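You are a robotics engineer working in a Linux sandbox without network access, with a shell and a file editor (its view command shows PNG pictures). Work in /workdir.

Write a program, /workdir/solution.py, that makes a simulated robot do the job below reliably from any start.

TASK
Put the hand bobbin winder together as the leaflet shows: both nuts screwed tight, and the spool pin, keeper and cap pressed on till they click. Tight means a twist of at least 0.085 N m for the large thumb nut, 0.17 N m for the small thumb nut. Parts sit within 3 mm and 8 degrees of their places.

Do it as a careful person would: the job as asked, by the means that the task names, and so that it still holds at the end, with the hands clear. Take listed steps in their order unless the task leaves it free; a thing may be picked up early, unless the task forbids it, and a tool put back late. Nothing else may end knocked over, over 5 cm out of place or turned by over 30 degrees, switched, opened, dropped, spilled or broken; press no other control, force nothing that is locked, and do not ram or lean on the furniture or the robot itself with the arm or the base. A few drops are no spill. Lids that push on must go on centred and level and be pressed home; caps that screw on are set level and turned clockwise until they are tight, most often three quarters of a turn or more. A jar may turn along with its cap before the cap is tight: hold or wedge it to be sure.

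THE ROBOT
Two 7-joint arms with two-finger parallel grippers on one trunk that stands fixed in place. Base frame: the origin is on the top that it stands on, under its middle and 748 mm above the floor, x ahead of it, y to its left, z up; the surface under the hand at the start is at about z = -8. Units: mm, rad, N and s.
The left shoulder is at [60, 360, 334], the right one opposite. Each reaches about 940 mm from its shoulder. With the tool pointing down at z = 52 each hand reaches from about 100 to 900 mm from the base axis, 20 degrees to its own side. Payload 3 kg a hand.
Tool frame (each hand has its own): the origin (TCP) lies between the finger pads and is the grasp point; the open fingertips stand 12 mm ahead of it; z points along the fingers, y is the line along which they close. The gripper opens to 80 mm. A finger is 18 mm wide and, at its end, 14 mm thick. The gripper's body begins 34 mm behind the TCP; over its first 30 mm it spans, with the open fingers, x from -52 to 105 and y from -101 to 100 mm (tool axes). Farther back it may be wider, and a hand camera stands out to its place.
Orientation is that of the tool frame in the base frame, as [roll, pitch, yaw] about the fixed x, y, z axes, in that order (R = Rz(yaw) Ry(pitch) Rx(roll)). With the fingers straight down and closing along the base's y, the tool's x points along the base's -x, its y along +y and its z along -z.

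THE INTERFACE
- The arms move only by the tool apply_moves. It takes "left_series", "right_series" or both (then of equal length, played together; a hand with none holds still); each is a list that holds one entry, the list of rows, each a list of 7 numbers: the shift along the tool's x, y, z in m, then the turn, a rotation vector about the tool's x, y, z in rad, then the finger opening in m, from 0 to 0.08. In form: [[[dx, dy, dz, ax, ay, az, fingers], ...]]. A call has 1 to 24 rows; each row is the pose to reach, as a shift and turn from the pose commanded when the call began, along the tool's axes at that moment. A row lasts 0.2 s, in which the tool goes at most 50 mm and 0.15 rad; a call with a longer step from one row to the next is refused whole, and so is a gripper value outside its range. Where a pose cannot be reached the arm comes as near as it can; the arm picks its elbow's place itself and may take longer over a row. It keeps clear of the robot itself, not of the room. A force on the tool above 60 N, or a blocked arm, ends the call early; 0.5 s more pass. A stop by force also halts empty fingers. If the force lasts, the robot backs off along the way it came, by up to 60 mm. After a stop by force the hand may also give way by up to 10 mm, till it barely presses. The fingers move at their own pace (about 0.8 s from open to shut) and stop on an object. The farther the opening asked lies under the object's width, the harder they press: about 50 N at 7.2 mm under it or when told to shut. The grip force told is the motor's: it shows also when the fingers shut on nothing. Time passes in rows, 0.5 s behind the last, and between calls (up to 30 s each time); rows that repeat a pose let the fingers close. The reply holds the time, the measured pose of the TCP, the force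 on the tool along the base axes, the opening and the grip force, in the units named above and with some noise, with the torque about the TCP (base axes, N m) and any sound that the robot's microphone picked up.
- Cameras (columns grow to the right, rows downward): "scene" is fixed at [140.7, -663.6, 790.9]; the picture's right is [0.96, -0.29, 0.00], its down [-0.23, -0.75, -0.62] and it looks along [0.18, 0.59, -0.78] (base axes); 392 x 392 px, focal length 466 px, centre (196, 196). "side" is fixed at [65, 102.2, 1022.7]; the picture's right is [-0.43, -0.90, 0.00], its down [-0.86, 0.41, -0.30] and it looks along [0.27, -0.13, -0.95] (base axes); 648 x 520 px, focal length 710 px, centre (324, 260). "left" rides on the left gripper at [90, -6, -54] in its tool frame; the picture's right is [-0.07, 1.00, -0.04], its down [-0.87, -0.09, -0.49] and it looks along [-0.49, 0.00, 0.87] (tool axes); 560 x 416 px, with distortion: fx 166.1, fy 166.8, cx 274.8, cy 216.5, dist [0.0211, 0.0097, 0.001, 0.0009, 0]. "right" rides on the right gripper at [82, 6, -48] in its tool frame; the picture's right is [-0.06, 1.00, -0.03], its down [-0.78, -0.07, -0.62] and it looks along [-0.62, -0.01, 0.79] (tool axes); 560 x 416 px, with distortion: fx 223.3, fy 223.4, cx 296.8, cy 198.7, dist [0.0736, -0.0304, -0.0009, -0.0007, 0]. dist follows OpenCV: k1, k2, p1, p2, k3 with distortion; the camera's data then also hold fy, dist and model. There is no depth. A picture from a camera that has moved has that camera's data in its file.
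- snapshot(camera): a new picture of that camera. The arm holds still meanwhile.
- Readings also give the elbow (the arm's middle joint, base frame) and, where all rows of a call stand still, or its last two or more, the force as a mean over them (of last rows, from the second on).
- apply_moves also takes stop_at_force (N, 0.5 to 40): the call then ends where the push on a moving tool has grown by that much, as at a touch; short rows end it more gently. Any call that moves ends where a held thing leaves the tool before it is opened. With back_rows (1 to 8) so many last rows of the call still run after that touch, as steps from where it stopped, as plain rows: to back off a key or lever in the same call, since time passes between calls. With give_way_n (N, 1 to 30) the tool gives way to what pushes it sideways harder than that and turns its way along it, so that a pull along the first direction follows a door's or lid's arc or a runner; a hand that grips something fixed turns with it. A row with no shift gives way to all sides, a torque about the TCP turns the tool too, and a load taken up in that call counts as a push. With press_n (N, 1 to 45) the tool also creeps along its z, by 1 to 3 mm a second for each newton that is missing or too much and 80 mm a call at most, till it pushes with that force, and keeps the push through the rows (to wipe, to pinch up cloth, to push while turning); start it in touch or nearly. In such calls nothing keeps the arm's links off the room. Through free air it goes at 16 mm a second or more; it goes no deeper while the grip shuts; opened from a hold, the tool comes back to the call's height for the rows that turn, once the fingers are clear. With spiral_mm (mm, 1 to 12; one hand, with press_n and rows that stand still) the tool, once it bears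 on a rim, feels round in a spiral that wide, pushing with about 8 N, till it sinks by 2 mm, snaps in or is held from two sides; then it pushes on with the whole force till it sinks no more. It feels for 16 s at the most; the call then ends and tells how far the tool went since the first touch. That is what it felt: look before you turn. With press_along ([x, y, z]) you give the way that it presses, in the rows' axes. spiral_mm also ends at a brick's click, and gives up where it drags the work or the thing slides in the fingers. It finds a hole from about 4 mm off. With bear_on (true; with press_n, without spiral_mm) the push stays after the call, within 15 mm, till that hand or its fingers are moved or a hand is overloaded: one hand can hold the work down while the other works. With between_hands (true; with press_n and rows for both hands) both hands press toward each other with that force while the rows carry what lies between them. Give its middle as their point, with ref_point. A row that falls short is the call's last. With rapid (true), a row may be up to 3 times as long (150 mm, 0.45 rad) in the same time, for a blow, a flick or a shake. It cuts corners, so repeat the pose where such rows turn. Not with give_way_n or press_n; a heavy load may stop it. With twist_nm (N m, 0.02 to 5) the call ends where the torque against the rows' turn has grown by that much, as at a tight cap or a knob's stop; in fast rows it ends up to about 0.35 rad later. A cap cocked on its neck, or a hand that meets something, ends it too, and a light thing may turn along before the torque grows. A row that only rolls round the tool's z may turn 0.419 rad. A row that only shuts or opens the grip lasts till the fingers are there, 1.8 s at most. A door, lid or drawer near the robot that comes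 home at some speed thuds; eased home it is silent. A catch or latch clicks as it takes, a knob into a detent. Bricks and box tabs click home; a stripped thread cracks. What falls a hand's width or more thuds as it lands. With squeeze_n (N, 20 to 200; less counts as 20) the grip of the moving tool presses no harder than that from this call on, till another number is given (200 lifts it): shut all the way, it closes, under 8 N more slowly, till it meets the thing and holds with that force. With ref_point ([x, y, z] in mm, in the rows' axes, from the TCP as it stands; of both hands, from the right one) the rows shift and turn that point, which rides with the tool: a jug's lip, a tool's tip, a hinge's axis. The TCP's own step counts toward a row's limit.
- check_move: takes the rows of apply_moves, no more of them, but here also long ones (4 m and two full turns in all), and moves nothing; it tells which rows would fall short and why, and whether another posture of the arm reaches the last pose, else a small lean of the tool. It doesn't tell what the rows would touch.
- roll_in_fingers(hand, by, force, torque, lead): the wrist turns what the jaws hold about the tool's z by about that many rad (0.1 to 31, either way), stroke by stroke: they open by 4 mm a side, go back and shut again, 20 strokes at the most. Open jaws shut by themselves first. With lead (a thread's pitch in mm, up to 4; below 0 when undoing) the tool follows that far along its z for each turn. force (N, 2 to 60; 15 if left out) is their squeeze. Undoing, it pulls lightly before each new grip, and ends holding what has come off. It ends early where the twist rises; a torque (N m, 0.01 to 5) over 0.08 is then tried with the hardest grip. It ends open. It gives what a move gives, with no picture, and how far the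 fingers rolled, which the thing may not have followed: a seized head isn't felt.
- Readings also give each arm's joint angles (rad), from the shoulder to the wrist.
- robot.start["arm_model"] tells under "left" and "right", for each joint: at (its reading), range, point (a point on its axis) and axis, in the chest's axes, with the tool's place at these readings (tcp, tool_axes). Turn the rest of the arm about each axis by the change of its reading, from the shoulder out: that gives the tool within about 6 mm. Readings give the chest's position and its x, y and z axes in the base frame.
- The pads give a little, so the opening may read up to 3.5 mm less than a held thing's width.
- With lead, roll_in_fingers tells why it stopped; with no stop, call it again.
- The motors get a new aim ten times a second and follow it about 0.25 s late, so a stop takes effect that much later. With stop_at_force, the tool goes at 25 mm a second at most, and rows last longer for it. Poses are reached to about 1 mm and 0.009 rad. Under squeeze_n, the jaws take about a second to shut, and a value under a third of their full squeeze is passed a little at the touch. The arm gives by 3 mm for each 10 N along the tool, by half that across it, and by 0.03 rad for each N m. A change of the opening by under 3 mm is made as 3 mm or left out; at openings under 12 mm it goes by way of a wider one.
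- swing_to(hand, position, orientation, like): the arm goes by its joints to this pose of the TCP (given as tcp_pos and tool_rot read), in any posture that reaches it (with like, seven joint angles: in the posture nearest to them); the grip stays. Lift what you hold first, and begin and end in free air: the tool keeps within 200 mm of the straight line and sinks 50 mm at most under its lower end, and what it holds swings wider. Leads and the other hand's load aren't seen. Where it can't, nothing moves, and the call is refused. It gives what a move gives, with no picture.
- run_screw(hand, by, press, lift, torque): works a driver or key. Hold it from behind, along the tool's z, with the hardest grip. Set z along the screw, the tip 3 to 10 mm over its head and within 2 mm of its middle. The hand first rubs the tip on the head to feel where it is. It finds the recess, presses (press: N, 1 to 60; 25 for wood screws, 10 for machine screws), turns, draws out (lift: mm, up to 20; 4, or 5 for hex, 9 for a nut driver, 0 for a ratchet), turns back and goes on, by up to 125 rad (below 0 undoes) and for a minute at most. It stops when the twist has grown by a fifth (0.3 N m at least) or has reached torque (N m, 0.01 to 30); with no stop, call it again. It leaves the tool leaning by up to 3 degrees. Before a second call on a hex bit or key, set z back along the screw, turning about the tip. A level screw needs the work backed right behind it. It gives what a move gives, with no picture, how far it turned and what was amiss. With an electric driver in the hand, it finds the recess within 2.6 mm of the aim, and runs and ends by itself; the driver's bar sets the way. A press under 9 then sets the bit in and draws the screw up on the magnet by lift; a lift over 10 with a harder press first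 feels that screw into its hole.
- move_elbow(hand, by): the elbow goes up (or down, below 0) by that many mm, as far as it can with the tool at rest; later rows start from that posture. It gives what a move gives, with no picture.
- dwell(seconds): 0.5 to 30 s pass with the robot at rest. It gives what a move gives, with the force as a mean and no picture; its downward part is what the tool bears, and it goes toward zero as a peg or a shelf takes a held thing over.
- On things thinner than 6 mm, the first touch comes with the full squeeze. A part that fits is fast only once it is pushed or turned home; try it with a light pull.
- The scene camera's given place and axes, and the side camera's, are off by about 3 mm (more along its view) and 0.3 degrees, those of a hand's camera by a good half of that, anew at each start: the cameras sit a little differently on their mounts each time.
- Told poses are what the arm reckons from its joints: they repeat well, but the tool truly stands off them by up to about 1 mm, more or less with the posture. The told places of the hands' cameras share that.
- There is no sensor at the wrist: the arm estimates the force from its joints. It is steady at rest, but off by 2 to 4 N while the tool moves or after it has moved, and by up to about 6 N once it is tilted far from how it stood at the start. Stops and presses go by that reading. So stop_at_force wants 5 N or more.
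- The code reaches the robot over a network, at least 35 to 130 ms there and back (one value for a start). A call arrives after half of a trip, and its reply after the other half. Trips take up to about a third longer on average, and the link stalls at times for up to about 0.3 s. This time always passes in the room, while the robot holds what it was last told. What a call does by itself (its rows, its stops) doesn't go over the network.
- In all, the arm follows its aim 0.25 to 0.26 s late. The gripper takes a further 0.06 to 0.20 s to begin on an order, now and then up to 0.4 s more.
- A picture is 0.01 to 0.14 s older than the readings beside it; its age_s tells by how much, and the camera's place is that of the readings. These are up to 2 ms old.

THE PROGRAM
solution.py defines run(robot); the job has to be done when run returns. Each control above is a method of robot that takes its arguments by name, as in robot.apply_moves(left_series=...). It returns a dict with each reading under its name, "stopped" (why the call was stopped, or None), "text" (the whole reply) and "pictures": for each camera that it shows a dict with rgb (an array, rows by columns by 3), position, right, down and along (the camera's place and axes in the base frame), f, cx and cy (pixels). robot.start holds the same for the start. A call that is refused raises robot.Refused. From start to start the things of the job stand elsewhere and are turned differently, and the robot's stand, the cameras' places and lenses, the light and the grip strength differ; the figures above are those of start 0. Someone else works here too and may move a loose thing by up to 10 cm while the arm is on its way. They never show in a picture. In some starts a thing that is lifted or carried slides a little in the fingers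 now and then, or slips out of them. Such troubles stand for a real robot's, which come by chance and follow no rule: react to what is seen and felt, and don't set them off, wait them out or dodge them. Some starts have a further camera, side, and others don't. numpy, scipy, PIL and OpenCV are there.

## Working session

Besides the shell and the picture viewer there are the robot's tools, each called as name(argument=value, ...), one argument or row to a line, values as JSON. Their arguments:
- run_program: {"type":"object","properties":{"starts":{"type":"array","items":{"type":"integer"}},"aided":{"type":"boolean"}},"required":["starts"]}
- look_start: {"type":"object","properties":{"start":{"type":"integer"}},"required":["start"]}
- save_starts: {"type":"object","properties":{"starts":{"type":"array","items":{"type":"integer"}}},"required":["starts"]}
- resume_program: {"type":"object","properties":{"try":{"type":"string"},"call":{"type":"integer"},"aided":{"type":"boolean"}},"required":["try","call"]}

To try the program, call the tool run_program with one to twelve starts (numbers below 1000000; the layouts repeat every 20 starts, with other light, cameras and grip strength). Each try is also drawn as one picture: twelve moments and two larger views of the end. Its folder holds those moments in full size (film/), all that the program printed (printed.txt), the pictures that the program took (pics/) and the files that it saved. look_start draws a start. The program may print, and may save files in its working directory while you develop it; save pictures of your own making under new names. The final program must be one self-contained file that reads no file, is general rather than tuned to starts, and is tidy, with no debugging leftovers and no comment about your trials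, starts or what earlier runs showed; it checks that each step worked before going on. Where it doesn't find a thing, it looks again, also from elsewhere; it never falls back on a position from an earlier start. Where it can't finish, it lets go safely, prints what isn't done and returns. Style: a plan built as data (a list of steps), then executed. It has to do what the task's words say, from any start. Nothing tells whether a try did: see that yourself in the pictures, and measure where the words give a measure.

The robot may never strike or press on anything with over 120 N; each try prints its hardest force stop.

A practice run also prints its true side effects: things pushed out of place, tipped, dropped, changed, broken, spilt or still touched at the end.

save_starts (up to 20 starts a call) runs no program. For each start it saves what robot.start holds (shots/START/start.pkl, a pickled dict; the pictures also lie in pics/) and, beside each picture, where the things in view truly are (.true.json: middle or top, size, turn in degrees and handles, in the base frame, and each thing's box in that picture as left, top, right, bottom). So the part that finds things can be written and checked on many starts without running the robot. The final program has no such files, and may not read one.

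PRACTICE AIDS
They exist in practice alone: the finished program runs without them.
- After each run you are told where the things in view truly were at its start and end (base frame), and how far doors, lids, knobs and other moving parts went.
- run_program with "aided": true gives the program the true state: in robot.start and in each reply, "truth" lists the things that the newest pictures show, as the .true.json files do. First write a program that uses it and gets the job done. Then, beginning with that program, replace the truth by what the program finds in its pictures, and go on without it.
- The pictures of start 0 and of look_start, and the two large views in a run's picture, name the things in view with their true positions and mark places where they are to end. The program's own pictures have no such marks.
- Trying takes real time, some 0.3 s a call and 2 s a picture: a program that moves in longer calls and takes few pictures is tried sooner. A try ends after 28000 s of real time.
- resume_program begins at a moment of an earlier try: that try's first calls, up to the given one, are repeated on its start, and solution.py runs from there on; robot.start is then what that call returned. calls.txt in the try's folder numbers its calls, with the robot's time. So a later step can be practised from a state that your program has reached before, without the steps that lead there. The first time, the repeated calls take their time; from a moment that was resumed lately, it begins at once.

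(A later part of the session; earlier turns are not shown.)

```bash
cd /workdir && ls && wc -l src/* && cat build.sh dv py
```

```text
build.sh
dv
old
pics
py
runs
shots
solution.py
src
start0
tools
v
  149 src/a_kit.py
  200 src/b_vision.py
   69 src/c_search.py
  193 src/d_scene.py
  222 src/e_hand.py
  133 src/f_plan.py
  408 src/g_job.py
   45 src/h_run.py
 1419 total
#!/bin/sh
# ./build.sh        -> final solution.py ; ./build.sh dev [extra.py] -> with the development harness
cd /workdir; cat src/[a-z]_*.py > solution.py
[ "$1" = dev ] && cat tools/dev.py $2 >> solution.py
python3 -m py_compile solution.py && rm -rf __pycache__; wc -l solution.py
#!/bin/sh
# dv RUN [from-pattern]: compact dev log
sed -n "/${2:-STEP}/,\$p" /workdir/runs/$1/dev.txt | grep -v "^    \|^  File" | sed 's/apply_moves //; s/  */ /g; s/\[ /[/g; s/, /,/g; s/; the commanded pose is now the measured one//' | cut -c1-${W:-210}
#!/bin/sh
# run a script from stdin with tools/data.py preloaded
export OMP_NUM_THREADS=1 PYTHONPATH=$PYTHONPATH:/workdir/tools PYTHONDONTWRITEBYTECODE=1
f=$(mktemp /tmp/sXXXX.py); (echo "from data import *"; cat) > $f; cd /workdir; python3 $f "$@"; rm $f
```

```bash
cd /workdir && cat src/a_kit.py src/e_hand.py
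```

```text
"""Puts the hand bobbin winder together. Units: mm, rad, N, s."""
import re
from contextlib import suppress
from dataclasses import dataclass, replace
from itertools import islice, product

import cv2
import numpy as np
from scipy.optimize import least_squares
from scipy.spatial.transform import Rotation

# --------------------------------------------------------------------------- the kit
# Shapes are stacks of upright cylinders (radius, bottom, top) at nominal size; one of no
# height is a ring drawn on a face, such as the mouth of a bore. The scale is measured.

PROFILES = {
    "crank wheel": [(54.6, 1, 11.8), (13, 11.8, 30), (4.2, 30, 30), (50.9, 11.8, 11.8)],
    "large thumb nut": [(14.65, 2.5, 14), (4.2, 14, 14)],
    "drive spindle": [(3, 0, 15.3), (13, 15.3, 24.6), (9, 24.6, 45.7), (3, 45.7, 66)],
    "long-arm bobbin": [(12.4, 0.2, 1.2), (11.6, 1.2, 10.2), (12.4, 10.2, 11.2), (4.1, 11.2, 11.2)],
    "bobbin keeper": [(8, 0.8, 14.3)],
    "tension disc": [(17, 1, 4.9), (4.2, 4.9, 4.9)],
    "tension spring": [(7.2, 1.5, 16.4), (5.2, 16.4, 16.4)],
    "small thumb nut": [(12.55, 4, 14), (3.2, 14, 14)],
    "spool pin": [(3.9, 0, 13), (18.7, 13, 22.7), (3, 22.7, 98.5)],
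    "large spool": [(20, 0.5, 62), (3.9, 62, 62)],
    "spool cap": [(16, 1.5, 3), (8.9, 3, 17), (3.1, 17, 17)],
    "holder": [(11, 0.5, 18.5), (4, 18.5, 18.5)],
}
HEIGHT = {name: max(top for _, _, top in rows) for name, rows in PROFILES.items()}
RADIUS = {name: max(r for r, _, _ in rows) for name, rows in PROFILES.items()}
SHAFTS = ("drive spindle", "spool pin")
# How far the axis of a part that can lie on its side then dips toward its top.
DIP = {"spool pin": 0.205, "drive spindle": 0.19, "large spool": 0.0, "bobbin keeper": 0.0,
       "tension spring": 0.0, "spool cap": 0.47}

# Tints are (log red/green, log blue/green, log brightness), as mean and spread, once the
# camera is balanced on the base plate. A face is the radius and height of what shows from above.
PLATE_COLOUR = (170, 165, 140)
BOARD_TINT = (-0.24, -0.21, 4.1), (0.12, 0.12, 0.45)
PAPER_TINT = (-0.02, -0.03, 5.2), (0.06, 0.06, 0.45)
LOOKS = {
    "crank wheel": ((51, 12), (0.85, -0.1, 4.4), (0.3, 0.45, 0.5)),
    "long-arm bobbin": ((12, 11), (-0.63, 0.49, 4.6), (0.3, 0.2, 0.5)),
    "spool cap": ((16, 6), (-0.85, 0.02, 4.4), (0.3, 0.2, 0.5)),
    "bobbin keeper": ((8, 14), (0.59, -0.9, 4.65), (0.2, 0.7, 0.5)),
    "small thumb nut": ((12.5, 14), (0.21, -1.1, 4.5), (0.13, 0.45, 0.5)),
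    "large spool": ((20, 62), (0.0, -0.08, 5.4), (0.07, 0.08, 0.4)),
    "tension disc": ((17, 5), (-0.02, -0.03, 5.05), (0.07, 0.07, 0.45)),
    "large thumb nut": ((14.5, 14), (-0.03, 0.0, 4.15), (0.08, 0.08, 0.4)),
    "spool pin": ((18, 22), (-0.03, -0.01, 4.1), (0.1, 0.1, 1.2)),
    "drive spindle": ((10, 42), (-0.02, -0.02, 4.5), (0.08, 0.08, 0.7)),
    "tension spring": ((7.5, 13), (-0.05, -0.02, 4.4), (0.1, 0.1, 0.9)),
    "holder": ((11, 18), (0.18, -0.35, 5.0), (0.1, 0.2, 0.4)),
}

# The base, in its own frame: x along it toward the wheel, z up from the board.
PLATE_HALF, PLATE_CORNER, PLATE_TOP = (119.7, 65.8), 14.5, 21.0
POSTS = {
    "axle": ((50.0, 4.1), [(11.85, PLATE_TOP, 34.6), (3.9, 34.6, 77.0)]),
    "bush": ((-12.15, -24.95), [(8.65, PLATE_TOP, 35.6), (3.85, 35.6, 35.6)]),
    "stud": ((-80.0, -33.85), [(8.85, PLATE_TOP, 34.6), (2.9, 34.6, 72.7)]),
    "socket": ((-85.0, 34.05), [(10.75, PLATE_TOP, 34.8), (3.95, 34.8, 34.8)]),
}
CRANK_ARM, CRANK_RADIUS, CRANK_TOP = 43.0, 6.5, 37.0
BOARD_THICKNESS, PEG_HEIGHT = 10.0, 12.0
LEAFLET_HALF, LEAFLET_HEIGHT, LEAFLET_LEAN = 210.0, 268.0, 0.48

UP = np.array([0.0, 0.0, 1.0])


class Trouble(Exception):
    """A step did not go as it should."""


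def unit(v):
    return v / np.maximum(np.linalg.norm(v, axis=-1, keepdims=True), 1e-9)


def turn(vector):
    return Rotation.from_rotvec(vector).as_matrix()


def wrap(angle):
    return (angle + np.pi) % (2 * np.pi) - np.pi


def stack(profile, x=0.0, y=0.0, z=0.0):
    """Rows (x, y, radius, bottom, top) of a profile that stands at x, y, z."""
    return np.array([(x, y, r, z + low, z + high) for r, low, high in profile], float)


def outer_radius(name, low, high):
    """A part's largest radius between two heights."""
    return max(r for r, bottom, top in PROFILES[name] if bottom < high and top > low)


@dataclass(eq=False)
class Body:
    """A shape at a pose: its foot's place, its axes and its scale."""
    name: str
    pos: np.ndarray
    rot: np.ndarray
    scale: float
    rows: np.ndarray = None

    def __post_init__(self):
        self.pos = np.array(self.pos, float)
        if self.rows is None:
            self.rows = stack(PROFILES[self.name])

    def world(self, points):
        return self.scale * np.asarray(points, float) @ self.rot.T + self.pos

    def local(self, points):
        return (np.asarray(points, float) - self.pos) @ self.rot / self.scale

    def flat(self, places):
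        """Places on the work top in the frame of an upright body."""
        return (places[..., :2] - self.pos[:2]) @ self.rot[:2, :2] / self.scale

    def at(self, height):
        return self.world([0, 0, height])

    @property
    def axis(self):
        return self.rot[:, 2]

    @property
    def middle(self):
        return self.at(HEIGHT[self.name] / 2)

    @property
    def top(self):
        return self.at(HEIGHT[self.name])

    @property
    def lying(self):
        return self.axis[2] < 0.7

    def moved(self, pos, rot):
        """The body, given in a frame at that pose, in the frame's parent."""
        return replace(self, pos=pos + rot @ self.pos, rot=rot @ self.rot)

    def seen_from(self, pos, rot):
        return self.moved(-pos @ rot, rot.T)



# --------------------------------------------------------------------------- the arms

FINGERS_DOWN = np.diag([-1.0, 1.0, -1.0])
WIDE_OPEN = 80.0
ARM_GIVE, ARM_SPLAY = 0.15, 0.11  # mm that the tool gives upward and outward for each newton it presses
# The gripper's back, the camera and the wrist, as boxes in the tool frame.
HAND_FITTINGS = np.array([([-52, -45, -110], [-33, 45, -34]), ([33, -38, -110], [114, 38, -32]),
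                          ([-58, -58, -270], [58, 58, -110])], float)


def tool_axes(attitude):
    """An attitude is (yaw, tilt, roll). At yaw 0 the camera is on the robot's side; a tilt swings
    the fingers away from the camera, a roll swings them sideways."""
    yaw, tilt, roll = attitude
    return Rotation.from_euler("ZXY", [yaw, roll, -tilt]).as_matrix() @ FINGERS_DOWN


def clearance(points, pos, rot, boxes):
    """The least distance from the points to boxes that ride with the tool, up to 40 mm."""
    local = (points - pos) @ rot
    local = local[((local > boxes[:, 0].min(0) - 40) & (local < boxes[:, 1].max(0) + 40)).all(1), None]
    outside = np.maximum(np.maximum(boxes[:, 0] - local, local - boxes[:, 1]), 0)
    return np.sqrt((outside ** 2).sum(-1).min(initial=1600))


class ArmModel:
    """The arm's kinematics, to choose postures and to tell what it reaches."""
    MARGIN = np.array([0.15, 0.1, 0.15, 0.06, 0.15, 0.12, 0.12])

    def __init__(self, start, side):
        model = start["arm_model"][side]
        origin, axes = np.array(start["chest position"]), np.array(start["chest axes"])
        self.sign = 1 if side == "left" else -1
        self.points, self.axes = np.array(model["point"]) @ axes + origin, np.array(model["axis"]) @ axes
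        self.tcp, self.tool = np.array(model["tcp"]) @ axes + origin, (np.array(model["tool_axes"]) @ axes).T
        self.rest, self.shoulder = np.array(model["at"]), self.points[0, :2]
        self.low, self.high = np.array(model["range"]).T + [self.MARGIN, -self.MARGIN]
        self.low[3] = 0.95

    def bearing(self, pos):
        return np.arctan2(pos[1] - self.shoulder[1], pos[0] - self.shoulder[0])

    def easy_yaw(self, pos):
        """The yaw at which the last joint stands in the middle of its range."""
        return self.bearing(pos) + self.sign * (self.low[6] + self.high[6]) / 2

    def forward(self, joints):
        """The tool's place and axes, and the Jacobian."""
        rot, shift, points, axes = np.eye(3), np.zeros(3), [], []
        for point, axis, step in zip(self.points, self.axes, turn(self.axes * (joints - self.rest)[:, None])):
            points.append(rot @ point + shift)
            axes.append(rot @ axis)
            shift, rot = shift + rot @ (point - step @ point), rot @ step
        pos = rot @ self.tcp + shift
        return pos, rot @ self.tool, np.c_[np.cross(axes, pos - np.array(points)) / 400, axes].T

    def posture(self, pos, attitude):
        """Joint angles, with the elbow up, that reach a pose; None if there are none."""
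        bearing = self.bearing(pos)
        joints = np.array([-self.sign * bearing, 0.3, 0, 2.2, 0, 0.65, self.sign * (attitude[0] - bearing)])
        goal = tool_axes(attitude)
        for _ in range(20):
            here, rot, jacobian = self.forward(joints)
            error = np.r_[(pos - here) / 400, Rotation.from_matrix(goal @ rot.T).as_rotvec()]
            if np.linalg.norm(error) < 2e-3:
                return joints if (joints > self.low).all() and (joints < self.high).all() else None
            jacobian[:, 2] = 0
            step = jacobian.T @ np.linalg.solve(jacobian @ jacobian.T + 1e-3 * np.eye(6), error)
            joints += step * min(1, 0.6 / abs(step).max())
        return None

    def reaches(self, pos, attitude):
        return self.posture(pos, attitude) is not None


class Hand:
    """One arm with its gripper and camera. It keeps track of the commanded pose, its aim."""

    def __init__(self, robot, side):
        self.robot, self.side = robot, side
        self.arm = ArmModel(robot.start, side)
        self.mount_error, self.gain = np.zeros(6), np.ones(3)
        self.held, self.held_width = None, 0.0
        self.clicked = False
        self.note(robot.start)
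        self.opening = min(self.width, WIDE_OPEN)
        self.attitude = np.array([self.arm.bearing(self.pos) + self.arm.sign * self.joints[6], 0, 0])
        self.resync()

    def note(self, reply):
        self.time = reply["time"]
        self.pos = np.array(reply[self.side + "_tcp_pos"], float)
        self.rot = Rotation.from_euler("xyz", reply[self.side + "_tool_rot"]).as_matrix()
        self.width = reply[self.side + "_grip_width"]
        self.joints = np.array(reply[self.side + "_joint angles"])
        self.clicked |= bool(re.search("heard:.*(snap|click)", reply["text"]))
        return reply

    def resync(self):
        """Takes the measured pose for the aim, after a call that chose its own way."""
        self.aim, self.aim_rot = self.pos.copy(), self.rot.copy()
        yaw, roll, tilt = Rotation.from_matrix(self.rot @ FINGERS_DOWN).as_euler("ZXY")
        near = self.arm.bearing(self.pos) + self.arm.sign * self.joints[6]
        self.attitude = np.array([near + wrap(yaw - near), -tilt, roll])

    @property
    def load(self):
        """The held part, in the base frame."""
        return self.held.moved(self.pos, self.rot)

    def boxes(self, opening=None):
        """Boxes round the hand at that opening, or else as it is now and with its load."""
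        if opening is not None:
            return np.vstack([hand_boxes(opening), HAND_FITTINGS])
        if self.held is None:
            return self.boxes(self.opening)
        points = np.vstack([skin(self.held), self.held.pos])
        return np.vstack([self.boxes(self.width), [(points.min(0), points.max(0))]])

    def play(self, poses, **options):
        """Goes through poses (place, axes), one a row."""
        while poses:
            part, poses = poses[:24], poses[24:]
            rows = [[*((pos - self.aim) @ self.aim_rot / 1000),
                     *Rotation.from_matrix(self.aim_rot.T @ rot).as_rotvec(), self.opening / 1000]
                    for pos, rot in part]
            series = {self.side + "_series": [np.array(rows).tolist()]}
            reply = self.note(self.robot.apply_moves(**series, **options))
            self.aim, self.aim_rot = part[-1]
            if reply["stopped"] or np.linalg.norm(self.aim - self.pos) > 20:
                self.resync()
                break
        if self.held and (self.width < self.held_width / 2 or "left the tool" in (reply["stopped"] or "")):
            self.held = None
            raise Trouble("it slipped out of the fingers")
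        return reply

    def line(self, start, end, step=35.0):
        """Poses (place, attitude) from one to another, a row apart, that keep off the shoulder."""
        (a, a_turn), (b, b_turn) = start, end
        count = int(np.ceil(max(np.linalg.norm(b - a) / step, np.linalg.norm(b_turn - a_turn) / 0.11, 1)))
        nearest = min(330, *(np.linalg.norm(p[:2] - self.arm.shoulder) for p in (a, b)))
        for t in np.linspace(0, 1, count + 1)[1:]:
            pos = a + t * (b - a)
            out = pos[:2] - self.arm.shoulder
            pos[:2] += unit(out) * max(nearest - np.linalg.norm(out), 0)
            yield pos, a_turn + t * (b_turn - a_turn)

    def move(self, pos, attitude=None, step=35.0, rest=0, **options):
        """Goes to a pose by step mm a row and stays there for rest rows."""
        goal = np.array(pos, float), self.attitude if attitude is None else np.array(attitude, float)
        poses = [(p, tool_axes(a)) for p, a in self.line((self.aim, self.attitude), goal, step)]
        self.attitude = goal[1]
        return self.play(poses + poses[-1:] * rest, **options)

    def settle(self, place, point=np.zeros(3), tolerance=0.25):
        """Brings a point of the tool to a place. The joints stick, so each try comes in afresh."""
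        goal, back = place - tool_axes(self.attitude) @ point, UP if self.attitude[1] < 0.7 else -self.rot[:, 2]
        for gain in (1, 0.6, 0.6, 0.5, 0.5, 0.4, 0.4):
            self.play([(goal + back * height, tool_axes(self.attitude)) for height in (6, 6, 4, 2, 0, 0)])
            error = place - self.pos - self.rot @ point
            if np.linalg.norm(error * (1, 1, 0.4)) < tolerance:
                return
            goal = goal + gain * np.clip(error, -4, 4)

    def straighten_elbow(self):
        """In free air: puts the elbow back up if it has wandered."""
        like = self.arm.posture(self.aim, self.attitude)
        if like is not None and abs(like - self.joints).max() > 0.35:
            with suppress(self.robot.Refused):
                self.note(self.robot.swing_to(
                    hand=self.side, position=self.aim.tolist(), like=like.tolist(),
                    orientation=Rotation.from_matrix(tool_axes(self.attitude)).as_euler("xyz").tolist()))
                self.resync()

    def grip(self, opening, **options):
        self.opening = float(np.clip(opening, 0, WIDE_OPEN))
        return self.play([(self.aim, self.aim_rot)] * 3, **options)

    def let_go(self, opening):
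        self.held = None
        self.grip(opening)

    def press(self, forces):
        """Pushes straight down with one force after the other, till something clicks, and eases off."""
        place, start = self.pos.copy(), self.aim.copy()
        outward = np.r_[unit(place[:2] - self.arm.shoulder), 0]
        for force, growth in zip(forces, np.diff([0, *forces])):
            aim = self.aim + 0.5 * (place - self.pos) * (1, 1, 0) - ARM_SPLAY * growth * outward
            reply = self.play([(aim, self.aim_rot)] * 6, press_n=force, press_along=(-self.aim_rot[2]).tolist())
            if self.clicked:
                break
        self.aim[2] = self.pos[2] - ARM_GIVE * reply[self.side + "_ft_force"][2]
        self.move([*start[:2], self.pos[2]], step=3, rest=1)
        self.resync()

    def feel_for_hole(self):
        self.play([(self.aim, self.aim_rot)] * 6, press_n=8, press_along=(-self.aim_rot[2]).tolist(), spiral_mm=4)
        self.resync()

    def twist(self, torque, opening):
        """Turns a nut a little with the hardest grip and lets go. Tells whether it bore that torque."""
        self.grip(0, squeeze_n=200)
        reply = self.play([(self.aim, self.aim_rot @ turn([0, 0, angle])) for angle in np.linspace(0.01, 0.14, 14)],
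                          twist_nm=torque + 0.15)
        held = np.mean([self.robot.dwell(seconds=0.5)[self.side + "_moment"][2] for _ in range(4)])
        borne = held - self.grip(opening)[self.side + "_moment"][2]
        self.resync()
        return bool(reply["stopped"]) or borne > torque

    def roll(self, angle, torque, lead):
        """Turns what lies between the fingers. Tells whether the twist rose to the torque."""
        reply = self.note(self.robot.roll_in_fingers(hand=self.side, by=angle, force=15, torque=torque, lead=lead))
        self.opening = self.width
        self.resync()
        return "rose to the torque" in reply["text"]

    def look(self):
        picture = self.robot.snapshot(camera=self.side)["pictures"][self.side]
        return View(picture, self.pos, self.rot, self.width, self.mount_error, self.gain, self.held and self.load)
```

```bash
cd /workdir && cat src/f_plan.py src/h_run.py
```

```text
# --------------------------------------------------------------------------- choosing grips

TILTS = (0.0, -0.15, -0.3, -0.45, -0.6, 0.15)
ROLLS = (0.0, 0.12, -0.12, 0.24, -0.24, 0.34, -0.34)
PAD = np.array([0.0, 0.0, 3.0])  # the point between the pads that a part's axis goes through
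PLAY = 9.0                       # the open fingers stand so much wider than the part
HOVER = 135.0                    # height of the TCP over the board when it travels


@dataclass
class Stance:
    """A pose for a hand, and how awkward it is."""
    cost: float
    hand: Hand
    pos: np.ndarray
    attitude: np.ndarray
    opening: float


def corners(boxes):
    return np.vstack([lattice(*box.T) for box in boxes])


def grip_width(step, scale, along=None):
    """How wide the part is where it is held: from above, or from the side so far along it."""
    height = step.grip if along is None else along - 9
    return 2 * scale * outer_radius(step.part, height, height + 18)


def upright_tcp(tip, attitude):
    """Where the TCP is when it holds an upright part with the fingers' lowest edge level with tip."""
    tilt = attitude[1]
    return tip + UP * 9 * (np.cos(tilt) + abs(np.sin(tilt))) - tool_axes(attitude) @ PAD


def upright_tilt(held):
    """The tilt at which a held part stands upright."""
    return np.arctan2(-held.axis[0], -held.axis[2])


def yaws_round(hand, place):
    return hand.arm.easy_yaw(place) + np.arange(-2.6, 2.61, 0.2)


def stances(scene, hand, poses, opening, obstacles):
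    """Those of the poses (place, attitude) that are clear and in reach from above, the best first."""
    boxes = hand.boxes(opening)
    tips, others = corners(boxes[1:3] + [[-2, -2, 0], [2, 2, 0]]), corners(np.delete(boxes, (1, 2), 0))
    rated = []
    for pos, attitude in poses:
        rot = tool_axes(attitude)
        points = np.vstack([pos + tips @ rot.T - 1.3 * UP, pos + others @ rot.T - 4 * UP])
        rise = max((scene.ground(points) - points[:, 2]).max(), 0)
        pos = pos - rise * rot[:, 2] / abs(rot[2, 2])
        gap = clearance(obstacles, pos, rot, boxes) if rise < 9 else 0
        if gap > 1:
            cost = (8 / min(gap, 12) + 2 * abs(attitude[1]) ** 0.5 + 6 * abs(attitude[2]) + (rise / 5) ** 2
                    + 0.08 * (attitude[0] - hand.arm.easy_yaw(pos)) ** 2
                    + max(np.linalg.norm(pos[:2] - hand.arm.shoulder) - 560, 0) / 200)
            rated.append(Stance(cost, hand, pos, np.array(attitude), opening))
    for stance in sorted(rated, key=lambda stance: stance.cost):
        over = np.array([*stance.pos[:2], max(scene.level + HOVER + 15, stance.pos[2] + 90)])
        if hand.arm.reaches(over, stance.attitude) and hand.arm.reaches(stance.pos, stance.attitude):
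            yield stance


def seat_stance(scene, hand, step, tilt):
    """The best pose in which to hold the part at its seat, or None."""
    tip = scene.seat(step).at(step.grip)
    attitudes = [(yaw, tilt, 0.0) for yaw in yaws_round(hand, tip)]
    return next(stances(scene, hand, [(upright_tcp(tip, attitude), attitude) for attitude in attitudes],
                        grip_width(step, scene.scale) + PLAY, scene.obstacles(post=step.post)), None)


def pick_poses(hand, part, step, tilt, along):
    if along is None:
        attitudes = [(yaw, tilt, 0.0) for yaw in yaws_round(hand, part.pos)]
        return [(upright_tcp(part.at(step.grip), attitude), attitude) for attitude in attitudes]
    x, y, z = part.axis
    easy = hand.arm.easy_yaw(part.pos)
    attitudes = [(easy + wrap(np.arctan2(way * y, way * x) + way * np.tan(roll) * z - easy), tilt, roll)
                 for way in (1, -1) for roll in ROLLS]
    return [(part.at(along) - tool_axes(attitude) @ PAD, attitude) for attitude in attitudes]


def handover_stances(scene, giver, taker, held, opening, step):
    """Poses in which a part held from the side is taken by its top, or None if there are none."""
    obstacles, way = scene.obstacles(), np.sign(upright_tilt(held))
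    shell = np.vstack([lattice(*[np.linspace(low, high, int((high - low) / 12) + 2) for low, high in box.T])
                       for box in giver.boxes(opening)])

    def works(stance):
        rot = tool_axes(stance.attitude)
        return (clearance(obstacles, stance.pos, rot, stance.hand.boxes(stance.opening)) > 10
                and all(stance.hand.arm.reaches(stance.pos - back * rot[:, 2], stance.attitude) for back in (0, 90)))

    for lean, slant in ((0.85, 0.0), (0.65, 0.0), (0.75, 0.2), (0.65, 0.4)):
        for x, y in ((400, 230), (400, 150), (400, -200), (420, 0)):
            give = Stance(8 * slant, giver, np.array([x, scene.base.pos[1] + giver.arm.sign * y, scene.level + 170]),
                          np.array([-way * giver.arm.sign * np.pi / 2, upright_tilt(held) - way * lean, 0]), opening)
            part = held.moved(give.pos, tool_axes(give.attitude))
            attitude = np.array([giver.arm.sign * np.pi / 2, lean + slant, 0])
            take = Stance(give.cost, taker, part.at(step.grip) + 9 * part.axis - tool_axes(attitude) @ PAD,
                          attitude, grip_width(step, scene.scale) + PLAY + 4)
            gap = clearance(give.pos + shell @ tool_axes(give.attitude).T, take.pos, tool_axes(attitude),
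                            taker.boxes(take.opening))
            if gap > 4 and works(give) and works(take):
                return give, take
    return None


def pick_stance(scene, hands, part, step, only=None):
    """The best way to take a loose part such that it can also be brought to its seat."""
    around = scene.obstacles(without=part)
    best = None
    for tilt, along, (hand, other) in product(TILTS, step.side_grips if part.lying else [None], (hands, hands[::-1])):
        if only not in (None, hand) or best and best.cost < 1.4 + 2 * abs(tilt) ** 0.5:
            continue
        width = grip_width(step, scene.scale, along)
        rows = part.rows[len(PROFILES[part.name]):] if along is None else part.rows[part.rows[:, 2] > width]
        obstacles = np.vstack([around, skin(replace(part, rows=rows))]) if len(rows) else around
        options = stances(scene, hand, pick_poses(hand, part, step, tilt, along), width + PLAY, obstacles)
        for stance in islice(options, 3 if part.lying else 1):
            if part.lying:
                held = part.seen_from(stance.pos, tool_axes(stance.attitude))
                then = (handover_stances(scene, hand, other, held, stance.opening, step) or [None])[0]
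            else:
                then = seat_stance(scene, hand, step, tilt)
            if then and (best is None or stance.cost + then.cost < best.cost):
                best = replace(stance, cost=stance.cost + then.cost)
    return best


# --------------------------------------------------------------------------- the plan

@dataclass(eq=False)
class Step:
    """One part to put on. Heights are nominal; those of its foot are over the board."""
    part: str
    post: str
    entry: float             # its foot's height when it meets the post
    rest: float              # ... when a light push has brought it down
    seat: float              # ... when it is home
    grip: float              # the fingertips' height over its foot
    side_grips: tuple = ()   # where along it to take it when it lies on its side
    squeeze: float = 200.0
    twist: float = 0.0       # N m at which a nut counts as tight
    lead: float = 0.0        # the pitch of a nut's thread
    clicks: bool = False


PLAN = [
    Step("crank wheel", "axle", 77, 34.6, 34.6, grip=16),
    Step("large thumb nut", "axle", 77, 73, 65.5, grip=3, twist=0.085, lead=1.25),
    Step("drive spindle", "bush", 35.6, 21.8, 21.8, grip=31, side_grips=(20, 37)),
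    Step("long-arm bobbin", "bush", 87.5, 68.5, 68, grip=1.5),
    Step("bobbin keeper", "bush", 87.5, 80, 78.4, grip=3, clicks=True),
    Step("tension disc", "stud", 72.7, 34.8, 34.8, grip=-1.5),
    Step("tension disc", "stud", 72.7, 40.2, 39.7, grip=-1),
    Step("tension spring", "stud", 72.7, 44.6, 44.6, grip=3, squeeze=20),
    Step("small thumb nut", "stud", 72.7, 67, 60.8, grip=4, twist=0.17, lead=1.0),
    Step("spool pin", "socket", 34.8, 27.5, 22.2, grip=76, side_grips=(42, 18, 56), clicks=True),
    Step("large spool", "socket", 120.3, 45.7, 45.2, grip=35, side_grips=(14,)),
    Step("spool cap", "socket", 120.3, 109.5, 107, grip=4.5, clicks=True),
]


def run(robot):
    job = Job(robot, PLAN)
    try:
        job.look_around()
        for step in PLAN:
            job.carry_out(step)
        print("The winder is put together.")
    except (Trouble, robot.Refused) as trouble:
        print(f"Stopped: {trouble}. Not done:", ", ".join(step.part for step in PLAN if step not in job.done))
    if job.scene:
        job.free_hands()
```

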